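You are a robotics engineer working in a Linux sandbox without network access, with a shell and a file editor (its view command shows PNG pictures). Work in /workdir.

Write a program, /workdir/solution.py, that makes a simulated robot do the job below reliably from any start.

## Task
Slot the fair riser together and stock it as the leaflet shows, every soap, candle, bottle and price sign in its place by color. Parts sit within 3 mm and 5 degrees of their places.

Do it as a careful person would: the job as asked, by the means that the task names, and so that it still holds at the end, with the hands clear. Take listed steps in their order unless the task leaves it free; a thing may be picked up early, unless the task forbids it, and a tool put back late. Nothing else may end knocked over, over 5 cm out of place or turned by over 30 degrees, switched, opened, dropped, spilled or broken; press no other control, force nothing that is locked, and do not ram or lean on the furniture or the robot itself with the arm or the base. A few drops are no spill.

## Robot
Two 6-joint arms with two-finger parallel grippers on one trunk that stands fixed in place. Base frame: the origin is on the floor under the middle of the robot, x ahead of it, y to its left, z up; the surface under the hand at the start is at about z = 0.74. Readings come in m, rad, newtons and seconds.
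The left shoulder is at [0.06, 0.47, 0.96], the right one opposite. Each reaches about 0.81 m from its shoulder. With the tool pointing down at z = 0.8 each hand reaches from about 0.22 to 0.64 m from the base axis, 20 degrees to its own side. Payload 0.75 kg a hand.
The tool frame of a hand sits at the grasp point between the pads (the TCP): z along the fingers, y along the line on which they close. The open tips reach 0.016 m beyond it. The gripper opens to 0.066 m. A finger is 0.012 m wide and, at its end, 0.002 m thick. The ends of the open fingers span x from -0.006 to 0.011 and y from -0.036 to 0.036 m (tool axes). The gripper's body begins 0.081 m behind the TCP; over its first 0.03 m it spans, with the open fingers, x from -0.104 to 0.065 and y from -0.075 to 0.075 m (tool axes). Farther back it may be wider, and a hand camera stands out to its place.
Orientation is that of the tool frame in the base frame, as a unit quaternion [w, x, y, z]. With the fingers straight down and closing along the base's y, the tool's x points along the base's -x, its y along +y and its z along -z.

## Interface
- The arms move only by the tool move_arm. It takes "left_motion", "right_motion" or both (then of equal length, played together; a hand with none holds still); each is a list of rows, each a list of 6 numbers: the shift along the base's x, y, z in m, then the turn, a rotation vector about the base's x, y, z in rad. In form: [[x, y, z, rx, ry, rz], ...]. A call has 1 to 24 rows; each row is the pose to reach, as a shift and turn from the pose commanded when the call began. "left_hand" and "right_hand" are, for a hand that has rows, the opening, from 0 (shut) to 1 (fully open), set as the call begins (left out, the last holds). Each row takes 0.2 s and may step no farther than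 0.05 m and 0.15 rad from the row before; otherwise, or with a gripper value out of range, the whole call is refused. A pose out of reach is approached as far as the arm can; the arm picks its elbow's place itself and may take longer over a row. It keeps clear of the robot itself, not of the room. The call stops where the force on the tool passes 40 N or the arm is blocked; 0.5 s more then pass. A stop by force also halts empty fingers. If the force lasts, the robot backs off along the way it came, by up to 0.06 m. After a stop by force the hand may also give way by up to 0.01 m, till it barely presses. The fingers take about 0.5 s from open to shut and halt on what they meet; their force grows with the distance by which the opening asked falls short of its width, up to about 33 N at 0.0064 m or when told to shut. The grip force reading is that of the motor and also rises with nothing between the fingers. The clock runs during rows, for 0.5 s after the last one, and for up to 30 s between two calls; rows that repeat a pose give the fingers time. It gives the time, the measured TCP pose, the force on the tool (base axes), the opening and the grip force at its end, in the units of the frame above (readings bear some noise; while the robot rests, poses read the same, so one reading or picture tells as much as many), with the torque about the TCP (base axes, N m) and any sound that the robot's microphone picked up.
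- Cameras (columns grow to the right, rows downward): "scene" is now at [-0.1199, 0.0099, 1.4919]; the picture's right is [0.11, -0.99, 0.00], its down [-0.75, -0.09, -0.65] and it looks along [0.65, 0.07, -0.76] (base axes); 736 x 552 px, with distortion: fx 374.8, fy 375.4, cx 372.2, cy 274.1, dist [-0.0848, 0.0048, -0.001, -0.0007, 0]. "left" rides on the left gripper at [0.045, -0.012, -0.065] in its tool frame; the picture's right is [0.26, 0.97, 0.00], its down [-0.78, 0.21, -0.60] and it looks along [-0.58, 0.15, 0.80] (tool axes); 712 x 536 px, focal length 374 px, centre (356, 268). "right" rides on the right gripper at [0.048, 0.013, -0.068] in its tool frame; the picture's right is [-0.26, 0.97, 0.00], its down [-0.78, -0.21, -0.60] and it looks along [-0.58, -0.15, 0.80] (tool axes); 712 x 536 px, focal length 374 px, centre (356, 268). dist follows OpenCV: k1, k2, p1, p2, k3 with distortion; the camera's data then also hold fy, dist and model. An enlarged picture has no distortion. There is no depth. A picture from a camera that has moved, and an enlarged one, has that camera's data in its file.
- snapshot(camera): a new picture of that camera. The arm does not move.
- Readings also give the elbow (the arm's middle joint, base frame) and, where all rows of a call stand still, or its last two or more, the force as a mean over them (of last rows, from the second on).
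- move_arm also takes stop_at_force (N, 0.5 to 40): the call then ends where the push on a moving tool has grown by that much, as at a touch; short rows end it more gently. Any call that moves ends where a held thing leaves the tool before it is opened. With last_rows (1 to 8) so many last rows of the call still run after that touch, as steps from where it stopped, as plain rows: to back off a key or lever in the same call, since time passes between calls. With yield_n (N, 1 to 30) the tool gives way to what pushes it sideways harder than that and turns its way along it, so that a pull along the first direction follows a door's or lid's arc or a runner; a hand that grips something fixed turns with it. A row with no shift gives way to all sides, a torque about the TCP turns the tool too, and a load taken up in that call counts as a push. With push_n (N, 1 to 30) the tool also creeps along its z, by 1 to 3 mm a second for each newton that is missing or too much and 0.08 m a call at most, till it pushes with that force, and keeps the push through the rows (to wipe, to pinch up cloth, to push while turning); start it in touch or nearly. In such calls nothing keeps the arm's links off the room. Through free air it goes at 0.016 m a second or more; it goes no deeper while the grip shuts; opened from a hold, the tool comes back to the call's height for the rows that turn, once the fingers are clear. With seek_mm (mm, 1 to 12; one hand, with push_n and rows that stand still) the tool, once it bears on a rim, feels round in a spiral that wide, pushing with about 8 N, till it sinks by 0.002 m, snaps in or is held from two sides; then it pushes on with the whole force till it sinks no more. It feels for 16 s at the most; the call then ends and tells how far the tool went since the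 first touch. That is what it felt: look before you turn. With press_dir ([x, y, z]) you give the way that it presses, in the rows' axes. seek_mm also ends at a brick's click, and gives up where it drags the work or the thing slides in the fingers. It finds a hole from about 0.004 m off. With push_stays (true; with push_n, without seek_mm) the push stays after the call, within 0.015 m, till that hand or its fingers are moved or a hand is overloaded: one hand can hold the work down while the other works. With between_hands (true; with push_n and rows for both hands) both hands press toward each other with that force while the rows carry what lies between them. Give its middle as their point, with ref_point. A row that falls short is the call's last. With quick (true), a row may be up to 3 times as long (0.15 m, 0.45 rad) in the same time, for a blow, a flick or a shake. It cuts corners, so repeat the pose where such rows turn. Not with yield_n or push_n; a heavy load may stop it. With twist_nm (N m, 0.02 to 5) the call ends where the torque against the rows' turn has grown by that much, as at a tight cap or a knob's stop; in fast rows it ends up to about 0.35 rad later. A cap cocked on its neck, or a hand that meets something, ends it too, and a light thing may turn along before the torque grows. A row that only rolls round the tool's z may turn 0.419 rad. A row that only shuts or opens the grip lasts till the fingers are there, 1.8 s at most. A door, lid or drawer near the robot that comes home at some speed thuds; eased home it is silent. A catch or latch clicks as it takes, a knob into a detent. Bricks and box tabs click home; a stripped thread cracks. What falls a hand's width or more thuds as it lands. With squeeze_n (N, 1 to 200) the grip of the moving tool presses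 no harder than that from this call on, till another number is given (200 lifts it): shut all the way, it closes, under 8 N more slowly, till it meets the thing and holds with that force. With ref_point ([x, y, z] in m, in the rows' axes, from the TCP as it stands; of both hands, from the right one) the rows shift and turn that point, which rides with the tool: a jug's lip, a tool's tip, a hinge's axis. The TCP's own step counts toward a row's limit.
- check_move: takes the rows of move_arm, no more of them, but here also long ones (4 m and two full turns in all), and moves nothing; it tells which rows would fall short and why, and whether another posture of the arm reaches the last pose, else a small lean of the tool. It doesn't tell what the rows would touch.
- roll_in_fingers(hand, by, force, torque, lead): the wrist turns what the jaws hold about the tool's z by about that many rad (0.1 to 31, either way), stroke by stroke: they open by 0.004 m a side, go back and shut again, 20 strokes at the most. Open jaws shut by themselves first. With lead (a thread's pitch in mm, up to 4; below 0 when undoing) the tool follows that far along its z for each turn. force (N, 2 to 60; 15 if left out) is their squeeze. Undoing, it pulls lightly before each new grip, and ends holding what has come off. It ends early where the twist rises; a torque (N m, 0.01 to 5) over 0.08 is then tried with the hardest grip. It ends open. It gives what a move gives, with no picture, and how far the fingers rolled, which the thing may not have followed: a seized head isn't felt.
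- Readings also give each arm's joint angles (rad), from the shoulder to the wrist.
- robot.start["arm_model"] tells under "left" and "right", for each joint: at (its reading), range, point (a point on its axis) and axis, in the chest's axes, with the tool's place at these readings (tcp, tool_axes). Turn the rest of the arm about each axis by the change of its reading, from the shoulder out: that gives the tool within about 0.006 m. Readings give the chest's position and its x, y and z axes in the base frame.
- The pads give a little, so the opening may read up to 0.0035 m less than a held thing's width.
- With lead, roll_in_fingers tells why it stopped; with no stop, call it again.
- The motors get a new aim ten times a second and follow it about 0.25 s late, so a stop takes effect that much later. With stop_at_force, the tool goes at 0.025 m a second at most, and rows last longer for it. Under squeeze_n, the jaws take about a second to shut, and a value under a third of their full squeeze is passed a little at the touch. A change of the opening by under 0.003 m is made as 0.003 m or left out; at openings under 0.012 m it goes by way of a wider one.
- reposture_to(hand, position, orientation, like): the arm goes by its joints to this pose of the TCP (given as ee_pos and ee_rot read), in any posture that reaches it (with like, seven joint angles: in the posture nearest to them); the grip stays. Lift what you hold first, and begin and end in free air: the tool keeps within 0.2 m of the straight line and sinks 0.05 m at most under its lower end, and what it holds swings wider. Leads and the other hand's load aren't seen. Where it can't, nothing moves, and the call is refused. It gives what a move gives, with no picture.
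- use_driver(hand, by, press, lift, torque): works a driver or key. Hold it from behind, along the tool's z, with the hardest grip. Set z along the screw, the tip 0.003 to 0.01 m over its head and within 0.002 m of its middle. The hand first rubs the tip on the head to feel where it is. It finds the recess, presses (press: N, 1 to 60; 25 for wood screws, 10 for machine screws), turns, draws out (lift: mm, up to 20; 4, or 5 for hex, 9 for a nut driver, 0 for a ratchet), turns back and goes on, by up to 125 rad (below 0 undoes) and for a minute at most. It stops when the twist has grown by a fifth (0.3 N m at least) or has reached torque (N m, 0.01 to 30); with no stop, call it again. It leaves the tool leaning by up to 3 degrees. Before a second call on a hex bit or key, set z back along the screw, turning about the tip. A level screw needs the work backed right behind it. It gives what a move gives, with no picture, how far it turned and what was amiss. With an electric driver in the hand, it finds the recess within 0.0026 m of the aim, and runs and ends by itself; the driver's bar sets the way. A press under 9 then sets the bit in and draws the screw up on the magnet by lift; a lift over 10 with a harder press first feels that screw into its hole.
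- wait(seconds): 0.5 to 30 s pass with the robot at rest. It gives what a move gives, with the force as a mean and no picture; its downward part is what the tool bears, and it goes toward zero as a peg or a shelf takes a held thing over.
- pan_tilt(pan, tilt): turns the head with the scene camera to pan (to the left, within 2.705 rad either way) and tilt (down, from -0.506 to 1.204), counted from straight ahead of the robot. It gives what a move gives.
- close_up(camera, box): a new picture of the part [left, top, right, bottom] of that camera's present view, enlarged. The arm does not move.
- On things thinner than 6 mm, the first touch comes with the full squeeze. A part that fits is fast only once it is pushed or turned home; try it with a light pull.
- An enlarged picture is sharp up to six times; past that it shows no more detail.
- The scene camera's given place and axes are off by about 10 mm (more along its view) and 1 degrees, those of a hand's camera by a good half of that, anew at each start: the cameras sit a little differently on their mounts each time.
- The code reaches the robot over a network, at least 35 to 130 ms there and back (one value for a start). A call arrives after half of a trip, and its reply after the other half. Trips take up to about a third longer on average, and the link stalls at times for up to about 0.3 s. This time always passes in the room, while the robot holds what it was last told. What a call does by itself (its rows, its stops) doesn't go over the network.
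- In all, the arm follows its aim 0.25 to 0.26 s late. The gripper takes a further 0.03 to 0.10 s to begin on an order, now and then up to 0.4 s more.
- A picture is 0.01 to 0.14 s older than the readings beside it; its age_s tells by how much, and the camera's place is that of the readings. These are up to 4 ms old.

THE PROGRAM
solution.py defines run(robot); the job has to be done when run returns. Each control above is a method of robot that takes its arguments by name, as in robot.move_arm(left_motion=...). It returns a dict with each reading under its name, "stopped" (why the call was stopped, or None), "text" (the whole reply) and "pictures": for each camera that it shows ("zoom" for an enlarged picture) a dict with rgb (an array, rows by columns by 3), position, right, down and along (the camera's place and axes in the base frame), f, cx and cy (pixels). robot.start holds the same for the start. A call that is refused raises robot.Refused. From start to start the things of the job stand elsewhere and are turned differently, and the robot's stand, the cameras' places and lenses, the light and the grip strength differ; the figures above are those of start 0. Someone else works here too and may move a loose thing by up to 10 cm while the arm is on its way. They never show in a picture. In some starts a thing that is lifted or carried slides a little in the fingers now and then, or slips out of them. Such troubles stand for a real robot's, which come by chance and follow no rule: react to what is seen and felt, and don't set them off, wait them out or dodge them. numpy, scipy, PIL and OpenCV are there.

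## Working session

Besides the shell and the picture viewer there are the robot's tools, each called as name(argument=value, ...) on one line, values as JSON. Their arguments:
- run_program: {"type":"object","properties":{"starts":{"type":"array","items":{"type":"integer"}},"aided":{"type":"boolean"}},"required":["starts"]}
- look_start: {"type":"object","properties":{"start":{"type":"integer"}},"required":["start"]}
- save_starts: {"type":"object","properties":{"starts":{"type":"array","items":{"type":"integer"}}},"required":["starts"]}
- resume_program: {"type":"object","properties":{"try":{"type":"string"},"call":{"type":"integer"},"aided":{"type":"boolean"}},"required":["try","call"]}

Start 0 reads:
time: 0.0
left_ee_pos: [0.3339, 0.1151, 1.0424]
left_ee_rot: [-0.004, 0.002, 1.0, 0.007]
left_contact_force: [0.4, 0.3, -0.3]
left_ft_torque: [-0.07, 0.02, 0.01]
left_gripper_width: 0.066
left_finger_force: 0.0
left_joint angles: [0.915, 0.325, 0.0, 1.19, 0.0, 1.644, 0.909]
left_elbow: [0.1529, 0.349, 1.225]
right_ee_pos: [0.3857, -0.2869, 1.0371]
right_ee_rot: [-0.006, -0.001, 1.0, -0.004]
right_contact_force: [1.6, 0.1, -0.7]
right_ft_torque: [0.02, 0.03, 0.0]
right_gripper_width: 0.066
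right_finger_force: 0.0
right_joint angles: [0.513, 0.061, 0.0, 1.574, 0.0, 1.524, 0.51]
right_elbow: [0.1271, -0.432, 1.2561]
chest position: [0.0, -0.0001, 0.96]
chest axes: [[1.0, -0.0002, 0.0], [0.0002, 1.0, 0.0], [0.0, 0.0, 1.0]]
head pan, tilt: [0.113, 0.857]
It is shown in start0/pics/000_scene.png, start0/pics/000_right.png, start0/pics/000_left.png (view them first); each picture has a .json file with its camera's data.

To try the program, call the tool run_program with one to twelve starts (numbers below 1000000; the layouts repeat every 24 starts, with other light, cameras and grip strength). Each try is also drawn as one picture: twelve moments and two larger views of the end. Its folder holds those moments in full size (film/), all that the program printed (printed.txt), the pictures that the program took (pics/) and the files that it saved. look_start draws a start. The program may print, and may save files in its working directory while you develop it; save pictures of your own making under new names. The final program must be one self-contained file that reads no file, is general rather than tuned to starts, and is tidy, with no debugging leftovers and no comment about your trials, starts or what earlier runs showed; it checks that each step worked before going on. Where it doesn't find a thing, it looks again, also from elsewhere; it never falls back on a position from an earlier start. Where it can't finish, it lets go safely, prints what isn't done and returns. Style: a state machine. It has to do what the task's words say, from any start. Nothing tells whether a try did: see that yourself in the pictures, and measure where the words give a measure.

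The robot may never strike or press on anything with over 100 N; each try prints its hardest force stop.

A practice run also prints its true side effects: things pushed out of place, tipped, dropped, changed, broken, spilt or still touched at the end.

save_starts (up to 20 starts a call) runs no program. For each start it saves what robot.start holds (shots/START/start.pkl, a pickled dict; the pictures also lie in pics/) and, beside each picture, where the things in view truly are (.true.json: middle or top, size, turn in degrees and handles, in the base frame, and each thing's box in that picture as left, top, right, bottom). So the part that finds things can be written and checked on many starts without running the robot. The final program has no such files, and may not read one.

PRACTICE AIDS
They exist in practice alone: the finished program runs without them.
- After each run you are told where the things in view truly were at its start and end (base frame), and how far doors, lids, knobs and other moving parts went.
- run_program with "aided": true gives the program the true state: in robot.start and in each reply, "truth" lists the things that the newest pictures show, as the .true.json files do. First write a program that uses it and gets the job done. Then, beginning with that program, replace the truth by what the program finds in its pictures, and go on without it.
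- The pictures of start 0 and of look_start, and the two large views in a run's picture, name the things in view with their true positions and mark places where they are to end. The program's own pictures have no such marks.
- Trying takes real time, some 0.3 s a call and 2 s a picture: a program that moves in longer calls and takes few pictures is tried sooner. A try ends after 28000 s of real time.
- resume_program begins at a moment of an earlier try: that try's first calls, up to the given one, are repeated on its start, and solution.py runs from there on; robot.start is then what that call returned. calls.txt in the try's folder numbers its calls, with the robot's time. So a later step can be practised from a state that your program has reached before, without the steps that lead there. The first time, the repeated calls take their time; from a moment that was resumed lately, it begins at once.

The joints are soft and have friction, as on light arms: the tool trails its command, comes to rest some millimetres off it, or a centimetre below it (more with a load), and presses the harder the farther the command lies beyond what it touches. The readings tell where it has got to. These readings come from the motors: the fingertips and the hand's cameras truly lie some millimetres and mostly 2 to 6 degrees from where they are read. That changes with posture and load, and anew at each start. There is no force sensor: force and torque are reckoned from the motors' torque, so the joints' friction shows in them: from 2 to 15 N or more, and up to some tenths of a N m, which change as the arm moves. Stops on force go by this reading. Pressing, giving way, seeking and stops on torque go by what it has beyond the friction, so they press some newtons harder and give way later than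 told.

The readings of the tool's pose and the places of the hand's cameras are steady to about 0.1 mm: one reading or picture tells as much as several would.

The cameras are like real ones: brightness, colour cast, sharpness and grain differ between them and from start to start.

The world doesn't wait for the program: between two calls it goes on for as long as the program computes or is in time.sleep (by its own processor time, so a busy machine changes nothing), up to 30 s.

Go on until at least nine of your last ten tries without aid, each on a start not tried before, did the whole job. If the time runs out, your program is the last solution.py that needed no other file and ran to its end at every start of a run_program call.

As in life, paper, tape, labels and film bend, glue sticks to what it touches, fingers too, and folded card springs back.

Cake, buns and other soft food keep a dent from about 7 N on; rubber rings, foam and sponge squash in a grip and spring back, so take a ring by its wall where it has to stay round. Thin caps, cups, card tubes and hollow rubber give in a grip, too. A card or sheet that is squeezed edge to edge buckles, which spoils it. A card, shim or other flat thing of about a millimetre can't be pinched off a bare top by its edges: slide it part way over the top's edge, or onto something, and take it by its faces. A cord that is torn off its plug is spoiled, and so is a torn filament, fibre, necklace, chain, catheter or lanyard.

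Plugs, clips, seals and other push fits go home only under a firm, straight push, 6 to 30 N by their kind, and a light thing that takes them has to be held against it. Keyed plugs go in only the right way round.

```bash
cd /workdir; ls -laR . | head -50; for f in start0/pics/*.json; do echo $f; cat $f; echo; done; nproc; free -g; python3 -V
```

```text
.:
total 16
drwxr-xr-x  4 agent agent 4096 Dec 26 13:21 .
drwxr-xr-x 22 root  root  4096 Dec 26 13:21 ..
drwxr-xr-x  2 agent agent 4096 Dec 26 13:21 pics
drwxr-xr-x  3 agent agent 4096 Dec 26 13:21 start0

./pics:
total 8
drwxr-xr-x 2 agent agent 4096 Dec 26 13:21 .
drwxr-xr-x 4 agent agent 4096 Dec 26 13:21 ..

./start0:
total 12
drwxr-xr-x 3 agent agent 4096 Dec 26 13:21 .
drwxr-xr-x 4 agent agent 4096 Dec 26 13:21 ..
drwxr-xr-x 2 agent agent 4096 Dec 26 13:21 pics

./start0/pics:
total 1672
drwxr-xr-x 2 agent agent   4096 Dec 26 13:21 .
drwxr-xr-x 3 agent agent   4096 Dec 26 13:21 ..
-rw-r--r-- 1 agent agent    197 Jan  1  1970 000_left.json
-rw-r--r-- 1 agent agent 558955 Jan  1  1970 000_left.png
-rw-r--r-- 1 agent agent    200 Jan  1  1970 000_right.json
-rw-r--r-- 1 agent agent 538966 Jan  1  1970 000_right.png
-rw-r--r-- 1 agent agent    278 Jan  1  1970 000_scene.json
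-rw-r--r-- 1 agent agent 586054 Jan  1  1970 000_scene.png
start0/pics/000_left.json
{"position": [0.2886, 0.1019, 1.1075], "right": [-0.2521, 0.9676, 0.0161], "down": [0.7813, 0.1937, 0.5933], "along": [0.571, 0.1621, -0.8048], "f": 374.4, "cx": 356.0, "cy": 268.0, "age_s": 0.036}
start0/pics/000_right.json
{"position": [0.3387, -0.2734, 1.1047], "right": [0.2541, 0.9672, -0.0109], "down": [0.7831, -0.199, 0.5892], "along": [0.5677, -0.1583, -0.8079], "f": 374.4, "cx": 356.0, "cy": 268.0, "age_s": 0.015}
start0/pics/000_scene.json
{"position": [-0.1199, 0.0099, 1.4919], "right": [0.1126, -0.9936, 0.0], "down": [-0.7514, -0.0852, -0.6543], "along": [0.6501, 0.0737, -0.7562], "f": 374.8, "cx": 372.2, "cy": 274.1, "fy": 375.4, "dist": [-0.0848, 0.0048, -0.001, -0.0007, 0], "model": "radial", "age_s": 0.022}
2
               total        used        free      shared  buff/cache   available
Mem:               3           0           3           0           0           3
Swap:              0           0           0
Python 3.13.15
```

View /workdir/start0/pics/000_scene.png

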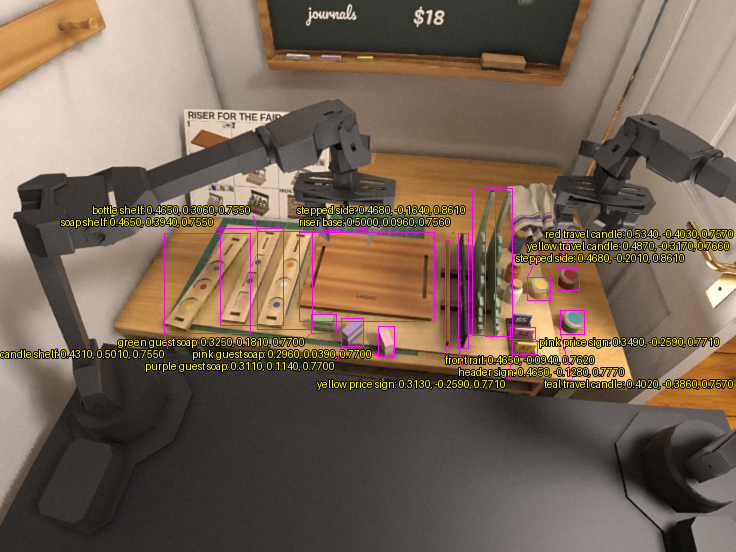

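View /workdir/start0/pics/000_right.png

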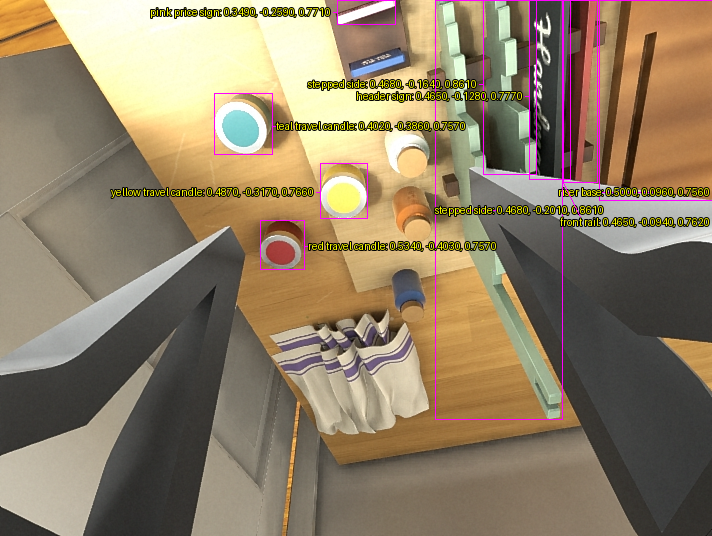

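View /workdir/start0/pics/000_left.png

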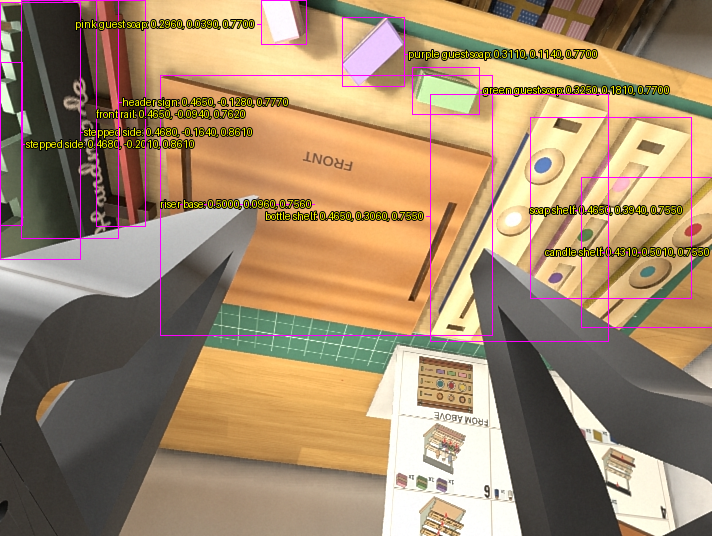

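save_starts(starts=[0,1,2,3,4,5,6,7,8,9,10,11])

```text
shots/0: start.pkl, pics/000_scene.true.json, pics/000_right.true.json, pics/000_left.true.json
shots/1: start.pkl, pics/000_scene.true.json, pics/000_right.true.json, pics/000_left.true.json
shots/2: start.pkl, pics/000_scene.true.json, pics/000_right.true.json, pics/000_left.true.json
shots/3: start.pkl, pics/000_scene.true.json, pics/000_right.true.json, pics/000_left.true.json
shots/4: start.pkl, pics/000_scene.true.json, pics/000_right.true.json, pics/000_left.true.json
shots/5: start.pkl, pics/000_scene.true.json, pics/000_right.true.json, pics/000_left.true.json
shots/6: start.pkl, pics/000_scene.true.json, pics/000_right.true.json, pics/000_left.true.json
shots/7: start.pkl, pics/000_scene.true.json, pics/000_right.true.json, pics/000_left.true.json
shots/8: start.pkl, pics/000_scene.true.json, pics/000_right.true.json, pics/000_left.true.json
shots/9: start.pkl, pics/000_scene.true.json, pics/000_right.true.json, pics/000_left.true.json
shots/10: start.pkl, pics/000_scene.true.json, pics/000_right.true.json, pics/000_left.true.json
shots/11: start.pkl, pics/000_scene.true.json, pics/000_right.true.json, pics/000_left.true.json
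```

look_start(start=1)

```text
time: 0.0
left_ee_pos: [0.3364, 0.1071, 1.0277]
left_ee_rot: [-0.005, 0.002, 1.0, 0.006]
left_contact_force: [0.6, -0.4, 0.2]
left_ft_torque: [0.02, 0.04, -0.01]
left_gripper_width: 0.0659
left_finger_force: 0.0
left_joint angles: [0.92, 0.353, 0.0, 1.197, 0.0, 1.607, 0.916]
left_elbow: [0.1571, 0.3429, 1.2209]
right_ee_pos: [0.3529, -0.2227, 1.0021]
right_ee_rot: [-0.005, -0.002, 1.0, -0.004]
right_contact_force: [0.7, -0.3, -0.2]
right_ft_torque: [0.03, 0.04, 0.0]
right_gripper_width: 0.0659
right_finger_force: 0.1
right_joint angles: [0.702, 0.105, 0.0, 1.635, 0.0, 1.415, 0.696]
right_elbow: [0.1288, -0.4118, 1.2519]
chest position: [-0.0002, -0.0, 0.9599]
chest axes: [[1.0, -0.0002, 0.0], [0.0002, 1.0, 0.0], [0.0, 0.0, 1.0]]
head pan, tilt: [0.168, 0.757]
pictures: runs/002_start1/pics/000_scene.png, runs/002_start1/pics/000_right.png, runs/002_start1/pics/000_left.png
```

```bash
cd /workdir; ls -R shots/0 runs; cat shots/0/pics/000_scene.true.json; echo; python3 -c "
import pickle
s=pickle.load(open('shots/0/start.pkl','rb'))
for k,v in s.items():
    if k=='pictures':
        for kk,vv in v.items(): print(kk,{a:(b if a!='rgb' else b.shape) for a,b in vv.items()})
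    else: print(k,repr(v))
"; pip list 2>/dev/null
```

```text
runs:
002_start1

runs/002_start1:
pics

runs/002_start1/pics:
000_left.json
000_left.png
000_right.json
000_right.png
000_scene.json
000_scene.png

shots/0:
pics
start.pkl

shots/0/pics:
000_left.json
000_left.png
000_left.true.json
000_right.json
000_right.png
000_right.true.json
000_scene.json
000_scene.png
000_scene.true.json
{"time_s": 0.0, "things": [{"name": "riser base", "centre": [0.5, 0.096, 0.756], "size": [0.31, 0.255, 0.014], "yaw": -90.0, "tilt": 0, "foot_top_z": [0.749, 0.763], "box": [299, 232, 434, 321]}, {"name": "stepped side", "centre": [0.468, -0.164, 0.861], "size": [0.25, 0.008, 0.225], "yaw": 0.0, "tilt": 0, "foot_top_z": [0.749, 0.974], "box": [472, 187, 495, 335]}, {"name": "stepped side", "centre": [0.468, -0.201, 0.861], "size": [0.25, 0.008, 0.225], "yaw": 0.0, "tilt": 0, "foot_top_z": [0.749, 0.974], "box": [485, 188, 512, 336]}, {"name": "front rail", "centre": [0.465, -0.094, 0.762], "size": [0.31, 0.006, 0.026], "yaw": 0.0, "tilt": 0, "foot_top_z": [0.749, 0.775], "box": [445, 240, 449, 346]}, {"name": "header sign", "centre": [0.465, -0.128, 0.777], "size": [0.31, 0.006, 0.056], "yaw": 0.0, "tilt": 0, "foot_top_z": [0.749, 0.805], "box": [458, 233, 468, 348]}, {"name": "soap shelf", "centre": [0.465, 0.394, 0.755], "size": [0.31, 0.058, 0.012], "yaw": 0.0, "tilt": 0, "foot_top_z": [0.749, 0.761], "box": [220, 228, 283, 325]}, {"name": "pink guest soap", "centre": [0.296, 0.039, 0.77], "size": [0.046, 0.02, 0.042], "yaw": 25.0, "tilt": 0, "foot_top_z": [0.749, 0.791], "box": [378, 326, 394, 356]}, {"name": "green guest soap", "centre": [0.325, 0.181, 0.77], "size": [0.046, 0.02, 0.042], "yaw": -90.0, "tilt": 0, "foot_top_z": [0.749, 0.791], "box": [311, 314, 336, 333]}, {"name":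 "purple guest soap", "centre": [0.311, 0.114, 0.77], "size": [0.046, 0.02, 0.042], "yaw": 144.0, "tilt": 0, "foot_top_z": [0.749, 0.791], "box": [341, 318, 363, 346]}, {"name": "pink price sign", "centre": [0.349, -0.259, 0.771], "size": [0.042, 0.005, 0.04], "yaw": -90.0, "tilt": 0, "foot_top_z": [0.751, 0.791], "box": [510, 327, 535, 339]}, {"name": "candle shelf", "centre": [0.431, 0.501, 0.755], "size": [0.31, 0.058, 0.012], "yaw": -9.0, "tilt": 0, "foot_top_z": [0.749, 0.761], "box": [164, 233, 250, 333]}, {"name": "yellow travel candle", "centre": [0.487, -0.317, 0.766], "size": [0.045, 0.045, 0.034], "yaw": -90.0, "tilt": 0, "foot_top_z": [0.749, 0.783], "box": [527, 277, 550, 300]}, {"name": "red travel candle", "centre": [0.534, -0.403, 0.757], "size": [0.045, 0.045, 0.034], "yaw": 14.0, "tilt": 0, "foot_top_z": [0.74, 0.774], "box": [557, 268, 579, 290]}, {"name": "teal travel candle", "centre": [0.402, -0.386, 0.757], "size": [0.045, 0.045, 0.034], "yaw": 162.0, "tilt": 0, "foot_top_z": [0.74, 0.774], "box": [560, 310, 584, 334]}, {"name": "yellow price sign", "centre": [0.313, -0.259, 0.771], "size": [0.042, 0.005, 0.04], "yaw": -90.0, "tilt": 0, "foot_top_z": [0.751, 0.791], "box": [512, 341, 537, 354]}, {"name": "bottle shelf", "centre": [0.465, 0.306, 0.755], "size": [0.31, 0.058, 0.012], "yaw": 0.0, "tilt": 0, "foot_top_z": [0.749, 0.761], "box": [257, 231, 312, 329]}]}
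stopped None
text 'time: 0.0\nleft_ee_pos: [0.3339, 0.1151, 1.0424]\nleft_ee_rot: [-0.004, 0.002, 1.0, 0.007]\nleft_contact_force: [0.4, 0.3, -0.3]\nleft_ft_torque: [-0.07, 0.02, 0.01]\nleft_gripper_width: 0.066\nleft_finger_force: 0.0\nleft_joint angles: [0.915, 0.325, 0.0, 1.19, 0.0, 1.644, 0.909]\nleft_elbow: [0.1529, 0.349, 1.225]\nright_ee_pos: [0.3857, -0.2869, 1.0371]\nright_ee_rot: [-0.006, -0.001, 1.0, -0.004]\nright_contact_force: [1.6, 0.1, -0.7]\nright_ft_torque: [0.02, 0.03, 0.0]\nright_gripper_width: 0.066\nright_finger_force: 0.0\nright_joint angles: [0.513, 0.061, 0.0, 1.574, 0.0, 1.524, 0.51]\nright_elbow: [0.1271, -0.432, 1.2561]\nchest position: [0.0, -0.0001, 0.96]\nchest axes: [[1.0, -0.0002, 0.0], [0.0002, 1.0, 0.0], [0.0, 0.0, 1.0]]\nhead pan, tilt: [0.113, 0.857]'
time 0.0
left_ee_pos [0.3339, 0.1151, 1.0424]
left_ee_rot [-0.004, 0.002, 1.0, 0.007]
left_contact_force [0.4, 0.3, -0.3]
left_ft_torque [-0.07, 0.02, 0.01]
left_gripper_width 0.066
left_finger_force 0.0
left_joint angles [0.915, 0.325, 0.0, 1.19, 0.0, 1.644, 0.909]
left_elbow [0.1529, 0.349, 1.225]
right_ee_pos [0.3857, -0.2869, 1.0371]
right_ee_rot [-0.006, -0.001, 1.0, -0.004]
right_contact_force [1.6, 0.1, -0.7]
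right_ft_torque [0.02, 0.03, 0.0]
right_gripper_width 0.066
right_finger_force 0.0
right_joint angles [0.513, 0.061, 0.0, 1.574, 0.0, 1.524, 0.51]
right_elbow [0.1271, -0.432, 1.2561]
chest position [0.0, -0.0001, 0.96]
chest axes [[1.0, -0.0002, 0.0], [0.0002, 1.0, 0.0], [0.0, 0.0, 1.0]]
head pan, tilt [0.113, 0.857]
scene {'position': array([-0.1199,  0.0099,  1.4919]), 'right': array([ 0.1126, -0.9936,  0.    ]), 'down': array([-0.7514, -0.0852, -0.6543]), 'along': array([ 0.6501,  0.0737, -0.7562]), 'f': 374.8, 'cx': 372.2, 'cy': 274.1, 'fy': 375.4, 'dist': array([-0.0848,  0.0048, -0.001 , -0.0007,  0.    ]), 'model': 'radial', 'age_s': 0.022, 'rgb': (552, 736, 3)}
right {'position': array([ 0.3387, -0.2734,  1.1047]), 'right': array([ 0.2541,  0.9672, -0.0109]), 'down': array([ 0.7831, -0.199 ,  0.5892]), 'along': array([ 0.5677, -0.1583, -0.8079]), 'f': 374.4, 'cx': 356.0, 'cy': 268.0, 'age_s': 0.015, 'rgb': (536, 712, 3)}
left {'position': array([0.2886, 0.1019, 1.1075]), 'right': array([-0.2521,  0.9676,  0.0161]), 'down': array([0.7813, 0.1937, 0.5933]), 'along': array([ 0.571 ,  0.1621, -0.8048]), 'f': 374.4, 'cx': 356.0, 'cy': 268.0, 'age_s': 0.036, 'rgb': (536, 712, 3)}
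arm_model {'left': {'at': [0.91385, 0.32515, 0.0, 1.18944, -0.00052, 1.64427, 0.90949], 'range': [[-3.05433, 3.05433], [-1.81514, 1.22173], [0.0, 0.0], [0.03491, 3.10669], [-3.05433, 3.05433], [-1.8326, 2.19911], [-3.05433, 3.05433]], 'point': [[0.06, 0.47, -0.048], [0.06, 0.47, 0.0], [0.06, 0.47, 0.0], [0.153, 0.3494, 0.2652], [0.275, 0.1913, 0.2765], [0.3359, 0.1122, 0.2821], [0.3349, 0.1137, 0.1773]], 'axis': [[0.0, 0.0, -1.0], [0.7918, 0.6107, 0.0], [0.0, 0.0, 0.0], [0.7918, 0.6107, 0.0], [-0.6098, 0.7906, -0.0561], [0.7918, 0.6108, 0.0005], [0.0102, -0.0141, 0.9998]], 'slides': [False, False, False, False, False, False, False], 'tcp': [0.334, 0.1151, 0.0824], 'tool_axes': [[-0.9999, 0.0034, 0.0095], [0.0036, 0.9999, 0.014], [-0.0094, 0.0141, -0.9999]]}, 'right': {'at': [0.51295, 0.06039, 0.0, 1.57359, -0.0007, 1.52367, 0.50946], 'range': [[-3.05433, 3.05433], [-1.81514, 1.22173], [0.0, 0.0], [0.03491, 3.10669], [-3.05433, 3.05433], [-1.8326, 2.19911], [-3.05433, 3.05433]], 'point': [[0.06, -0.47, -0.0481], [0.06, -0.47, 0.0], [0.06, -0.47, 0.0], [0.1276, -0.4319, 0.2959], [0.3015, -0.334, 0.2832], [0.3884, -0.285, 0.2769], [0.387, -0.2859, 0.1722]], 'axis': [[0.0, 0.0, 1.0], [-0.4908, 0.8713, 0.0], [0.0, 0.0, 0.0], [-0.4908, 0.8713, 0.0], [0.8695, 0.4898, -0.0632], [-0.4908, 0.8713, -0.0006], [-0.0137, -0.0084, -0.9999]], 'slides': [False, False, False, False, False, False, False], 'tcp': [0.3858, -0.2867, 0.0772], 'tool_axes': [[-0.9999, -0.0027, 0.013], [-0.0028, 1.0, -0.0084], [-0.0129, -0.0084, -0.9999]]}}
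```

View /workdir/runs/002_start1/pics/000_scene.png

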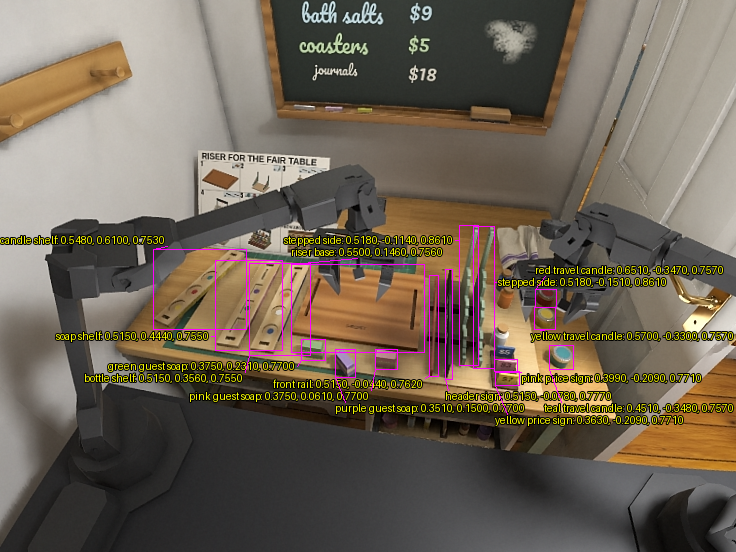

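save_starts(starts=[12,13,14,15,16,17,18,19,20,21,22,23])

```text
shots/12: start.pkl, pics/000_scene.true.json, pics/000_right.true.json, pics/000_left.true.json
shots/13: start.pkl, pics/000_scene.true.json, pics/000_right.true.json, pics/000_left.true.json
shots/14: start.pkl, pics/000_scene.true.json, pics/000_right.true.json, pics/000_left.true.json
shots/15: start.pkl, pics/000_scene.true.json, pics/000_right.true.json, pics/000_left.true.json
shots/16: start.pkl, pics/000_scene.true.json, pics/000_right.true.json, pics/000_left.true.json
shots/17: start.pkl, pics/000_scene.true.json, pics/000_right.true.json, pics/000_left.true.json
shots/18: start.pkl, pics/000_scene.true.json, pics/000_right.true.json, pics/000_left.true.json
shots/19: start.pkl, pics/000_scene.true.json, pics/000_right.true.json, pics/000_left.true.json
shots/20: start.pkl, pics/000_scene.true.json, pics/000_right.true.json, pics/000_left.true.json
shots/21: start.pkl, pics/000_scene.true.json, pics/000_right.true.json, pics/000_left.true.json
shots/22: start.pkl, pics/000_scene.true.json, pics/000_right.true.json, pics/000_left.true.json
shots/23: start.pkl, pics/000_scene.true.json, pics/000_right.true.json, pics/000_left.true.json
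```

```bash
cd /workdir; cat > /tmp/lay.py <<'E'
import json,glob,pickle
import numpy as np
from PIL import Image
for s in range(24):
    th={}
    for c in ['scene','left','right']:
        for t in json.load(open(f'shots/{s}/pics/000_{c}.true.json'))['things']:
            th[(t['name'],tuple(t['centre']))]=t
    b=[t for t in th.values() if t['name']=='riser base'][0]
    print('== start',s,'base',b['centre'],b['yaw'])
    for k,t in sorted(th.items()):
        if t is b: continue
        print('   %-24s'%t['name'],np.round(np.array(t['centre'])-[b['centre'][0],b['centre'][1],0],3),t['yaw'],t['tilt'], t['size'] if s==0 else '', {k:v for k,v in t.items() if k not in ('name','centre','size','yaw','tilt','foot_top_z','box')} or '')
E
python3 /tmp/lay.py > /tmp/lay.txt; head -130 /tmp/lay.txt; grep == /tmp/lay.txt
```

```text
== start 0 base [0.5, 0.096, 0.756] -90.0
   bottle shelf             [-0.035  0.21   0.755] 0.0 0 [0.31, 0.058, 0.012] 
   candle shelf             [-0.069  0.405  0.755] -9.0 0 [0.31, 0.058, 0.012] 
   front rail               [-0.035 -0.19   0.762] 0.0 0 [0.31, 0.006, 0.026] 
   green guest soap         [-0.175  0.085  0.77 ] -90.0 0 [0.046, 0.02, 0.042] 
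   header sign              [-0.035 -0.224  0.777] 0.0 0 [0.31, 0.006, 0.056] 
   pink guest soap          [-0.204 -0.057  0.77 ] 25.0 0 [0.046, 0.02, 0.042] 
   pink price sign          [-0.151 -0.355  0.771] -90.0 0 [0.042, 0.005, 0.04] 
   purple guest soap        [-0.189  0.018  0.77 ] 144.0 0 [0.046, 0.02, 0.042] 
   red travel candle        [ 0.034 -0.499  0.757] 14.0 0 [0.045, 0.045, 0.034] 
   soap shelf               [-0.035  0.298  0.755] 0.0 0 [0.31, 0.058, 0.012] 
   stepped side             [-0.032 -0.297  0.861] 0.0 0 [0.25, 0.008, 0.225] 
   stepped side             [-0.032 -0.26   0.861] 0.0 0 [0.25, 0.008, 0.225] 
   teal travel candle       [-0.098 -0.482  0.757] 162.0 0 [0.045, 0.045, 0.034] 
   yellow price sign        [-0.187 -0.355  0.771] -90.0 0 [0.042, 0.005, 0.04] 
   yellow travel candle     [-0.013 -0.413  0.766] -90.0 0 [0.045, 0.045, 0.034] 
== start 1 base [0.55, 0.146, 0.756] -90.0
   bottle shelf             [-0.035  0.21   0.755] 0.0 0  
   candle shelf             [-0.002  0.464  0.753] -16.0 5  
   front rail               [-0.035 -0.19   0.762] 0.0 0  
   green guest soap         [-0.175  0.085  0.77 ] -90.0 0  
   header sign              [-0.035 -0.224  0.777] 0.0 0  
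   pink guest soap          [-0.175 -0.085  0.77 ] -90.0 0  
   pink price sign          [-0.151 -0.355  0.771] -90.0 0  
   purple guest soap        [-0.199  0.004  0.77 ] -134.0 0  
   red travel candle        [ 0.101 -0.493  0.757] 79.0 0  
   soap shelf               [-0.035  0.298  0.755] 0.0 0  
   stepped side             [-0.032 -0.297  0.861] 0.0 0  
   stepped side             [-0.032 -0.26   0.861] 0.0 0  
   teal travel candle       [-0.099 -0.494  0.757] 4.0 0  
   yellow price sign        [-0.187 -0.355  0.771] -90.0 0  
   yellow travel candle     [ 0.02  -0.476  0.757] 0.0 0  
== start 2 base [0.513, 0.189, 0.756] -90.0
   bottle shelf             [-0.034  0.21   0.755] 0.0 0  
   candle shelf             [-0.043  0.475  0.751] -174.0 6  
   front rail               [-0.035 -0.19   0.762] 0.0 0  
   green guest soap         [-0.174  0.085  0.77 ] -90.0 0  
   header sign              [-0.035 -0.224  0.777] 0.0 0  
   pink guest soap          [-0.171 -0.099  0.77 ] -3.0 0  
   pink price sign          [-0.152 -0.355  0.771] -90.0 0  
   purple guest soap        [-0.174  0.     0.77 ] -90.0 0  
   red travel candle        [ 0.056 -0.46   0.762] -13.0 14  
   soap shelf               [-0.033  0.298  0.755] 0.0 0  
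   stepped side             [-0.033 -0.297  0.861] 0.0 0  
   stepped side             [-0.033 -0.26   0.861] 0.0 0  
   teal travel candle       [-0.1   -0.448  0.764] -113.0 24  
   yellow price sign        [-0.188 -0.355  0.771] -90.0 0  
   yellow travel candle     [-0.014 -0.413  0.766] -90.0 0  
== start 3 base [0.499, 0.196, 0.756] -90.0
   bottle shelf             [-0.034  0.21   0.755] 0.0 0  
   candle shelf             [-0.034  0.386  0.755] 0.0 0  
   front rail               [-0.034 -0.19   0.762] 0.0 0  
   green guest soap         [-0.188  0.109  0.77 ] 44.0 0  
   header sign              [-0.034 -0.224  0.777] 0.0 0  
   pink guest soap          [-0.174 -0.085  0.77 ] -90.0 0  
   pink price sign          [-0.15  -0.355  0.771] -90.0 0  
   purple guest soap        [-0.194  0.049  0.77 ] 92.0 0  
   red travel candle        [ 0.05  -0.485  0.757] -88.0 0  
   soap shelf               [-0.034  0.298  0.755] 0.0 0  
   stepped side             [-0.031 -0.297  0.861] 0.0 0  
   stepped side             [-0.031 -0.26   0.861] 0.0 0  
   teal travel candle       [-0.091 -0.457  0.762] 137.0 16  
   yellow price sign        [-0.186 -0.355  0.771] -90.0 0  
   yellow travel candle     [-0.012 -0.413  0.766] -90.0 0  
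== start 4 base [0.5, 0.096, 0.756] -90.0
   bottle shelf             [-0.035  0.21   0.755] 0.0 0  
   candle shelf             [-0.035  0.386  0.755] 0.0 0  
   front rail               [-0.035 -0.19   0.762] 0.0 0  
   green guest soap         [-0.175  0.085  0.77 ] -90.0 0  
   header sign              [-0.035 -0.224  0.777] 0.0 0  
   pink guest soap          [-0.175 -0.085  0.77 ] -90.0 0  
   pink price sign          [-0.151 -0.355  0.771] -90.0 0  
   purple guest soap        [-0.221  0.01   0.766] 3.0 17  
   red travel candle        [ 0.032 -0.489  0.757] -12.0 0  
   soap shelf               [-0.035  0.298  0.755] 0.0 0  
   stepped side             [-0.032 -0.297  0.861] 0.0 0  
   stepped side             [-0.032 -0.26   0.861] 0.0 0  
   teal travel candle       [-0.117 -0.454  0.762] 175.0 18  
   yellow price sign        [-0.187 -0.355  0.771] -90.0 0  
   yellow travel candle     [-0.038 -0.439  0.766] -110.0 0  
== start 5 base [0.45, 0.146, 0.756] -90.0
   bottle shelf             [-0.035  0.21   0.755] 0.0 0  
   candle shelf             [-0.013  0.464  0.753] 29.0 4  
   front rail               [-0.035 -0.19   0.762] 0.0 0  
   green guest soap         [-0.184  0.076  0.77 ] 16.0 0  
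   header sign              [-0.035 -0.224  0.777] 0.0 0  
   pink guest soap          [-0.175 -0.085  0.77 ] -90.0 0  
   pink price sign          [-0.151 -0.355  0.771] -90.0 0  
   purple guest soap        [-0.172 -0.017  0.77 ] -124.0 0  
   red travel candle        [ 0.066 -0.437  0.766] 55.0 0  
   soap shelf               [-0.055  0.291  0.755] 0.0 0  
   stepped side             [-0.032 -0.297  0.861] 0.0 0  
   stepped side             [-0.032 -0.26   0.861] 0.0 0  
   teal travel candle       [-0.116 -0.49   0.757] 134.0 0  
   yellow price sign        [-0.187 -0.355  0.771] -90.0 0  
   yellow travel candle     [-0.019 -0.453  0.763] 99.0 19  
== start 6 base [0.444, 0.054, 0.756] -91.0
   bottle shelf             [-0.031  0.21   0.755] -1.0 0  
   candle shelf             [-0.035  0.466  0.753] -161.0 5  
   front rail               [-0.038 -0.19   0.762] -1.0 0  
   green guest soap         [-0.216  0.074  0.761] 83.0 0  
   header sign              [-0.039 -0.224  0.777] -1.0 0  
   pink guest soap          [-0.183 -0.056  0.77 ] -128.0 0  
   pink price sign          [-0.157 -0.352  0.771] -91.0 0  
   purple guest soap        [-0.2    0.007  0.77 ] -50.0 0  
   red travel candle        [ 0.137 -0.488  0.757] 44.0 0  
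   soap shelf               [-0.029  0.298  0.755] -1.0 0  
   stepped side             [-0.037 -0.297  0.861] -1.0 0  
   stepped side             [-0.036 -0.26   0.861] -1.0 0  
   teal travel candle       [-0.102 -0.502  0.757] 70.0 0  
   yellow price sign        [-0.193 -0.352  0.771] -91.0 0  
   yellow travel candle     [ 0.042 -0.429  0.766] -135.0 0  
== start 7 base [0.515, 0.184, 0.756] 90.0
   bottle shelf             [-0.05   0.222  0.755] 0.0 0  
   candle shelf             [0.003 0.483 0.753] -44.0 3  
   front rail               [-0.05  -0.178  0.762] 0.0 0  
   green guest soap         [-0.217  0.088  0.77 ] 121.0 0  
   header sign              [-0.05  -0.212  0.777] 0.0 0  
   pink guest soap          [-0.19  -0.073  0.77 ] -90.0 0  
   pink price sign          [-0.166 -0.343  0.771] -90.0 0  
   purple guest soap        [-0.19   0.012  0.77 ] -90.0 0  
   red travel candle        [ 0.095 -0.414  0.766] -177.0 0  
   soap shelf               [-0.05   0.31   0.755] 0.0 0  
   stepped side             [-0.047 -0.285  0.861] 0.0 0  
   stepped side             [-0.047 -0.248  0.861] 0.0 0  
   teal travel candle       [-0.099 -0.484  0.757] 128.0 0  
   yellow price sign        [-0.202 -0.343  0.771] -90.0 0  
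   yellow travel candle     [ 0.056 -0.486  0.757] 102.0 0  
== start 8 base [0.45, 0.096, 0.756] -90.0
   bottle shelf             [-0.035  0.21   0.755] 0.0 0  
== start 0 base [0.5, 0.096, 0.756] -90.0
== start 1 base [0.55, 0.146, 0.756] -90.0
== start 2 base [0.513, 0.189, 0.756] -90.0
== start 3 base [0.499, 0.196, 0.756] -90.0
== start 4 base [0.5, 0.096, 0.756] -90.0
== start 5 base [0.45, 0.146, 0.756] -90.0
== start 6 base [0.444, 0.054, 0.756] -91.0
== start 7 base [0.515, 0.184, 0.756] 90.0
== start 8 base [0.45, 0.096, 0.756] -90.0
== start 9 base [0.5, 0.246, 0.756] -90.0
== start 10 base [0.45, 0.146, 0.756] -90.0
== start 11 base [0.456, 0.18, 0.756] -91.0
== start 12 base [0.511, 0.196, 0.756] -90.0
== start 13 base [0.507, 0.2, 0.756] -91.0
== start 14 base [0.443, 0.163, 0.756] -89.0
== start 15 base [0.5, 0.146, 0.756] -90.0
== start 16 base [0.451, 0.157, 0.756] -90.0
== start 17 base [0.45, 0.046, 0.756] -90.0
== start 18 base [0.449, 0.146, 0.756] -90.0
== start 19 base [0.45, 0.146, 0.756] -90.0
== start 20 base [0.5, 0.196, 0.756] -90.0
== start 21 base [0.45, 0.096, 0.756] -90.0
== start 22 base [0.582, 0.135, 0.756] -174.0
== start 23 base [0.45, 0.146, 0.756] -90.0
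```

```bash
cd /workdir; mkdir -p v; python3 -c "
import pickle,numpy as np
from PIL import Image
for g in range(2):
    W=Image.new('RGB',(3*640,4*330))
    for i in range(12):
        s=pickle.load(open(f'shots/{g*12+i}/start.pkl','rb'))
        im=Image.fromarray(s['pictures']['scene']['rgb']).crop((50,110,690,440))
        W.paste(im,((i%3)*640,(i//3)*330))
    W.save(f'v/all{g}.png')
"
```

```text
(no output)
```

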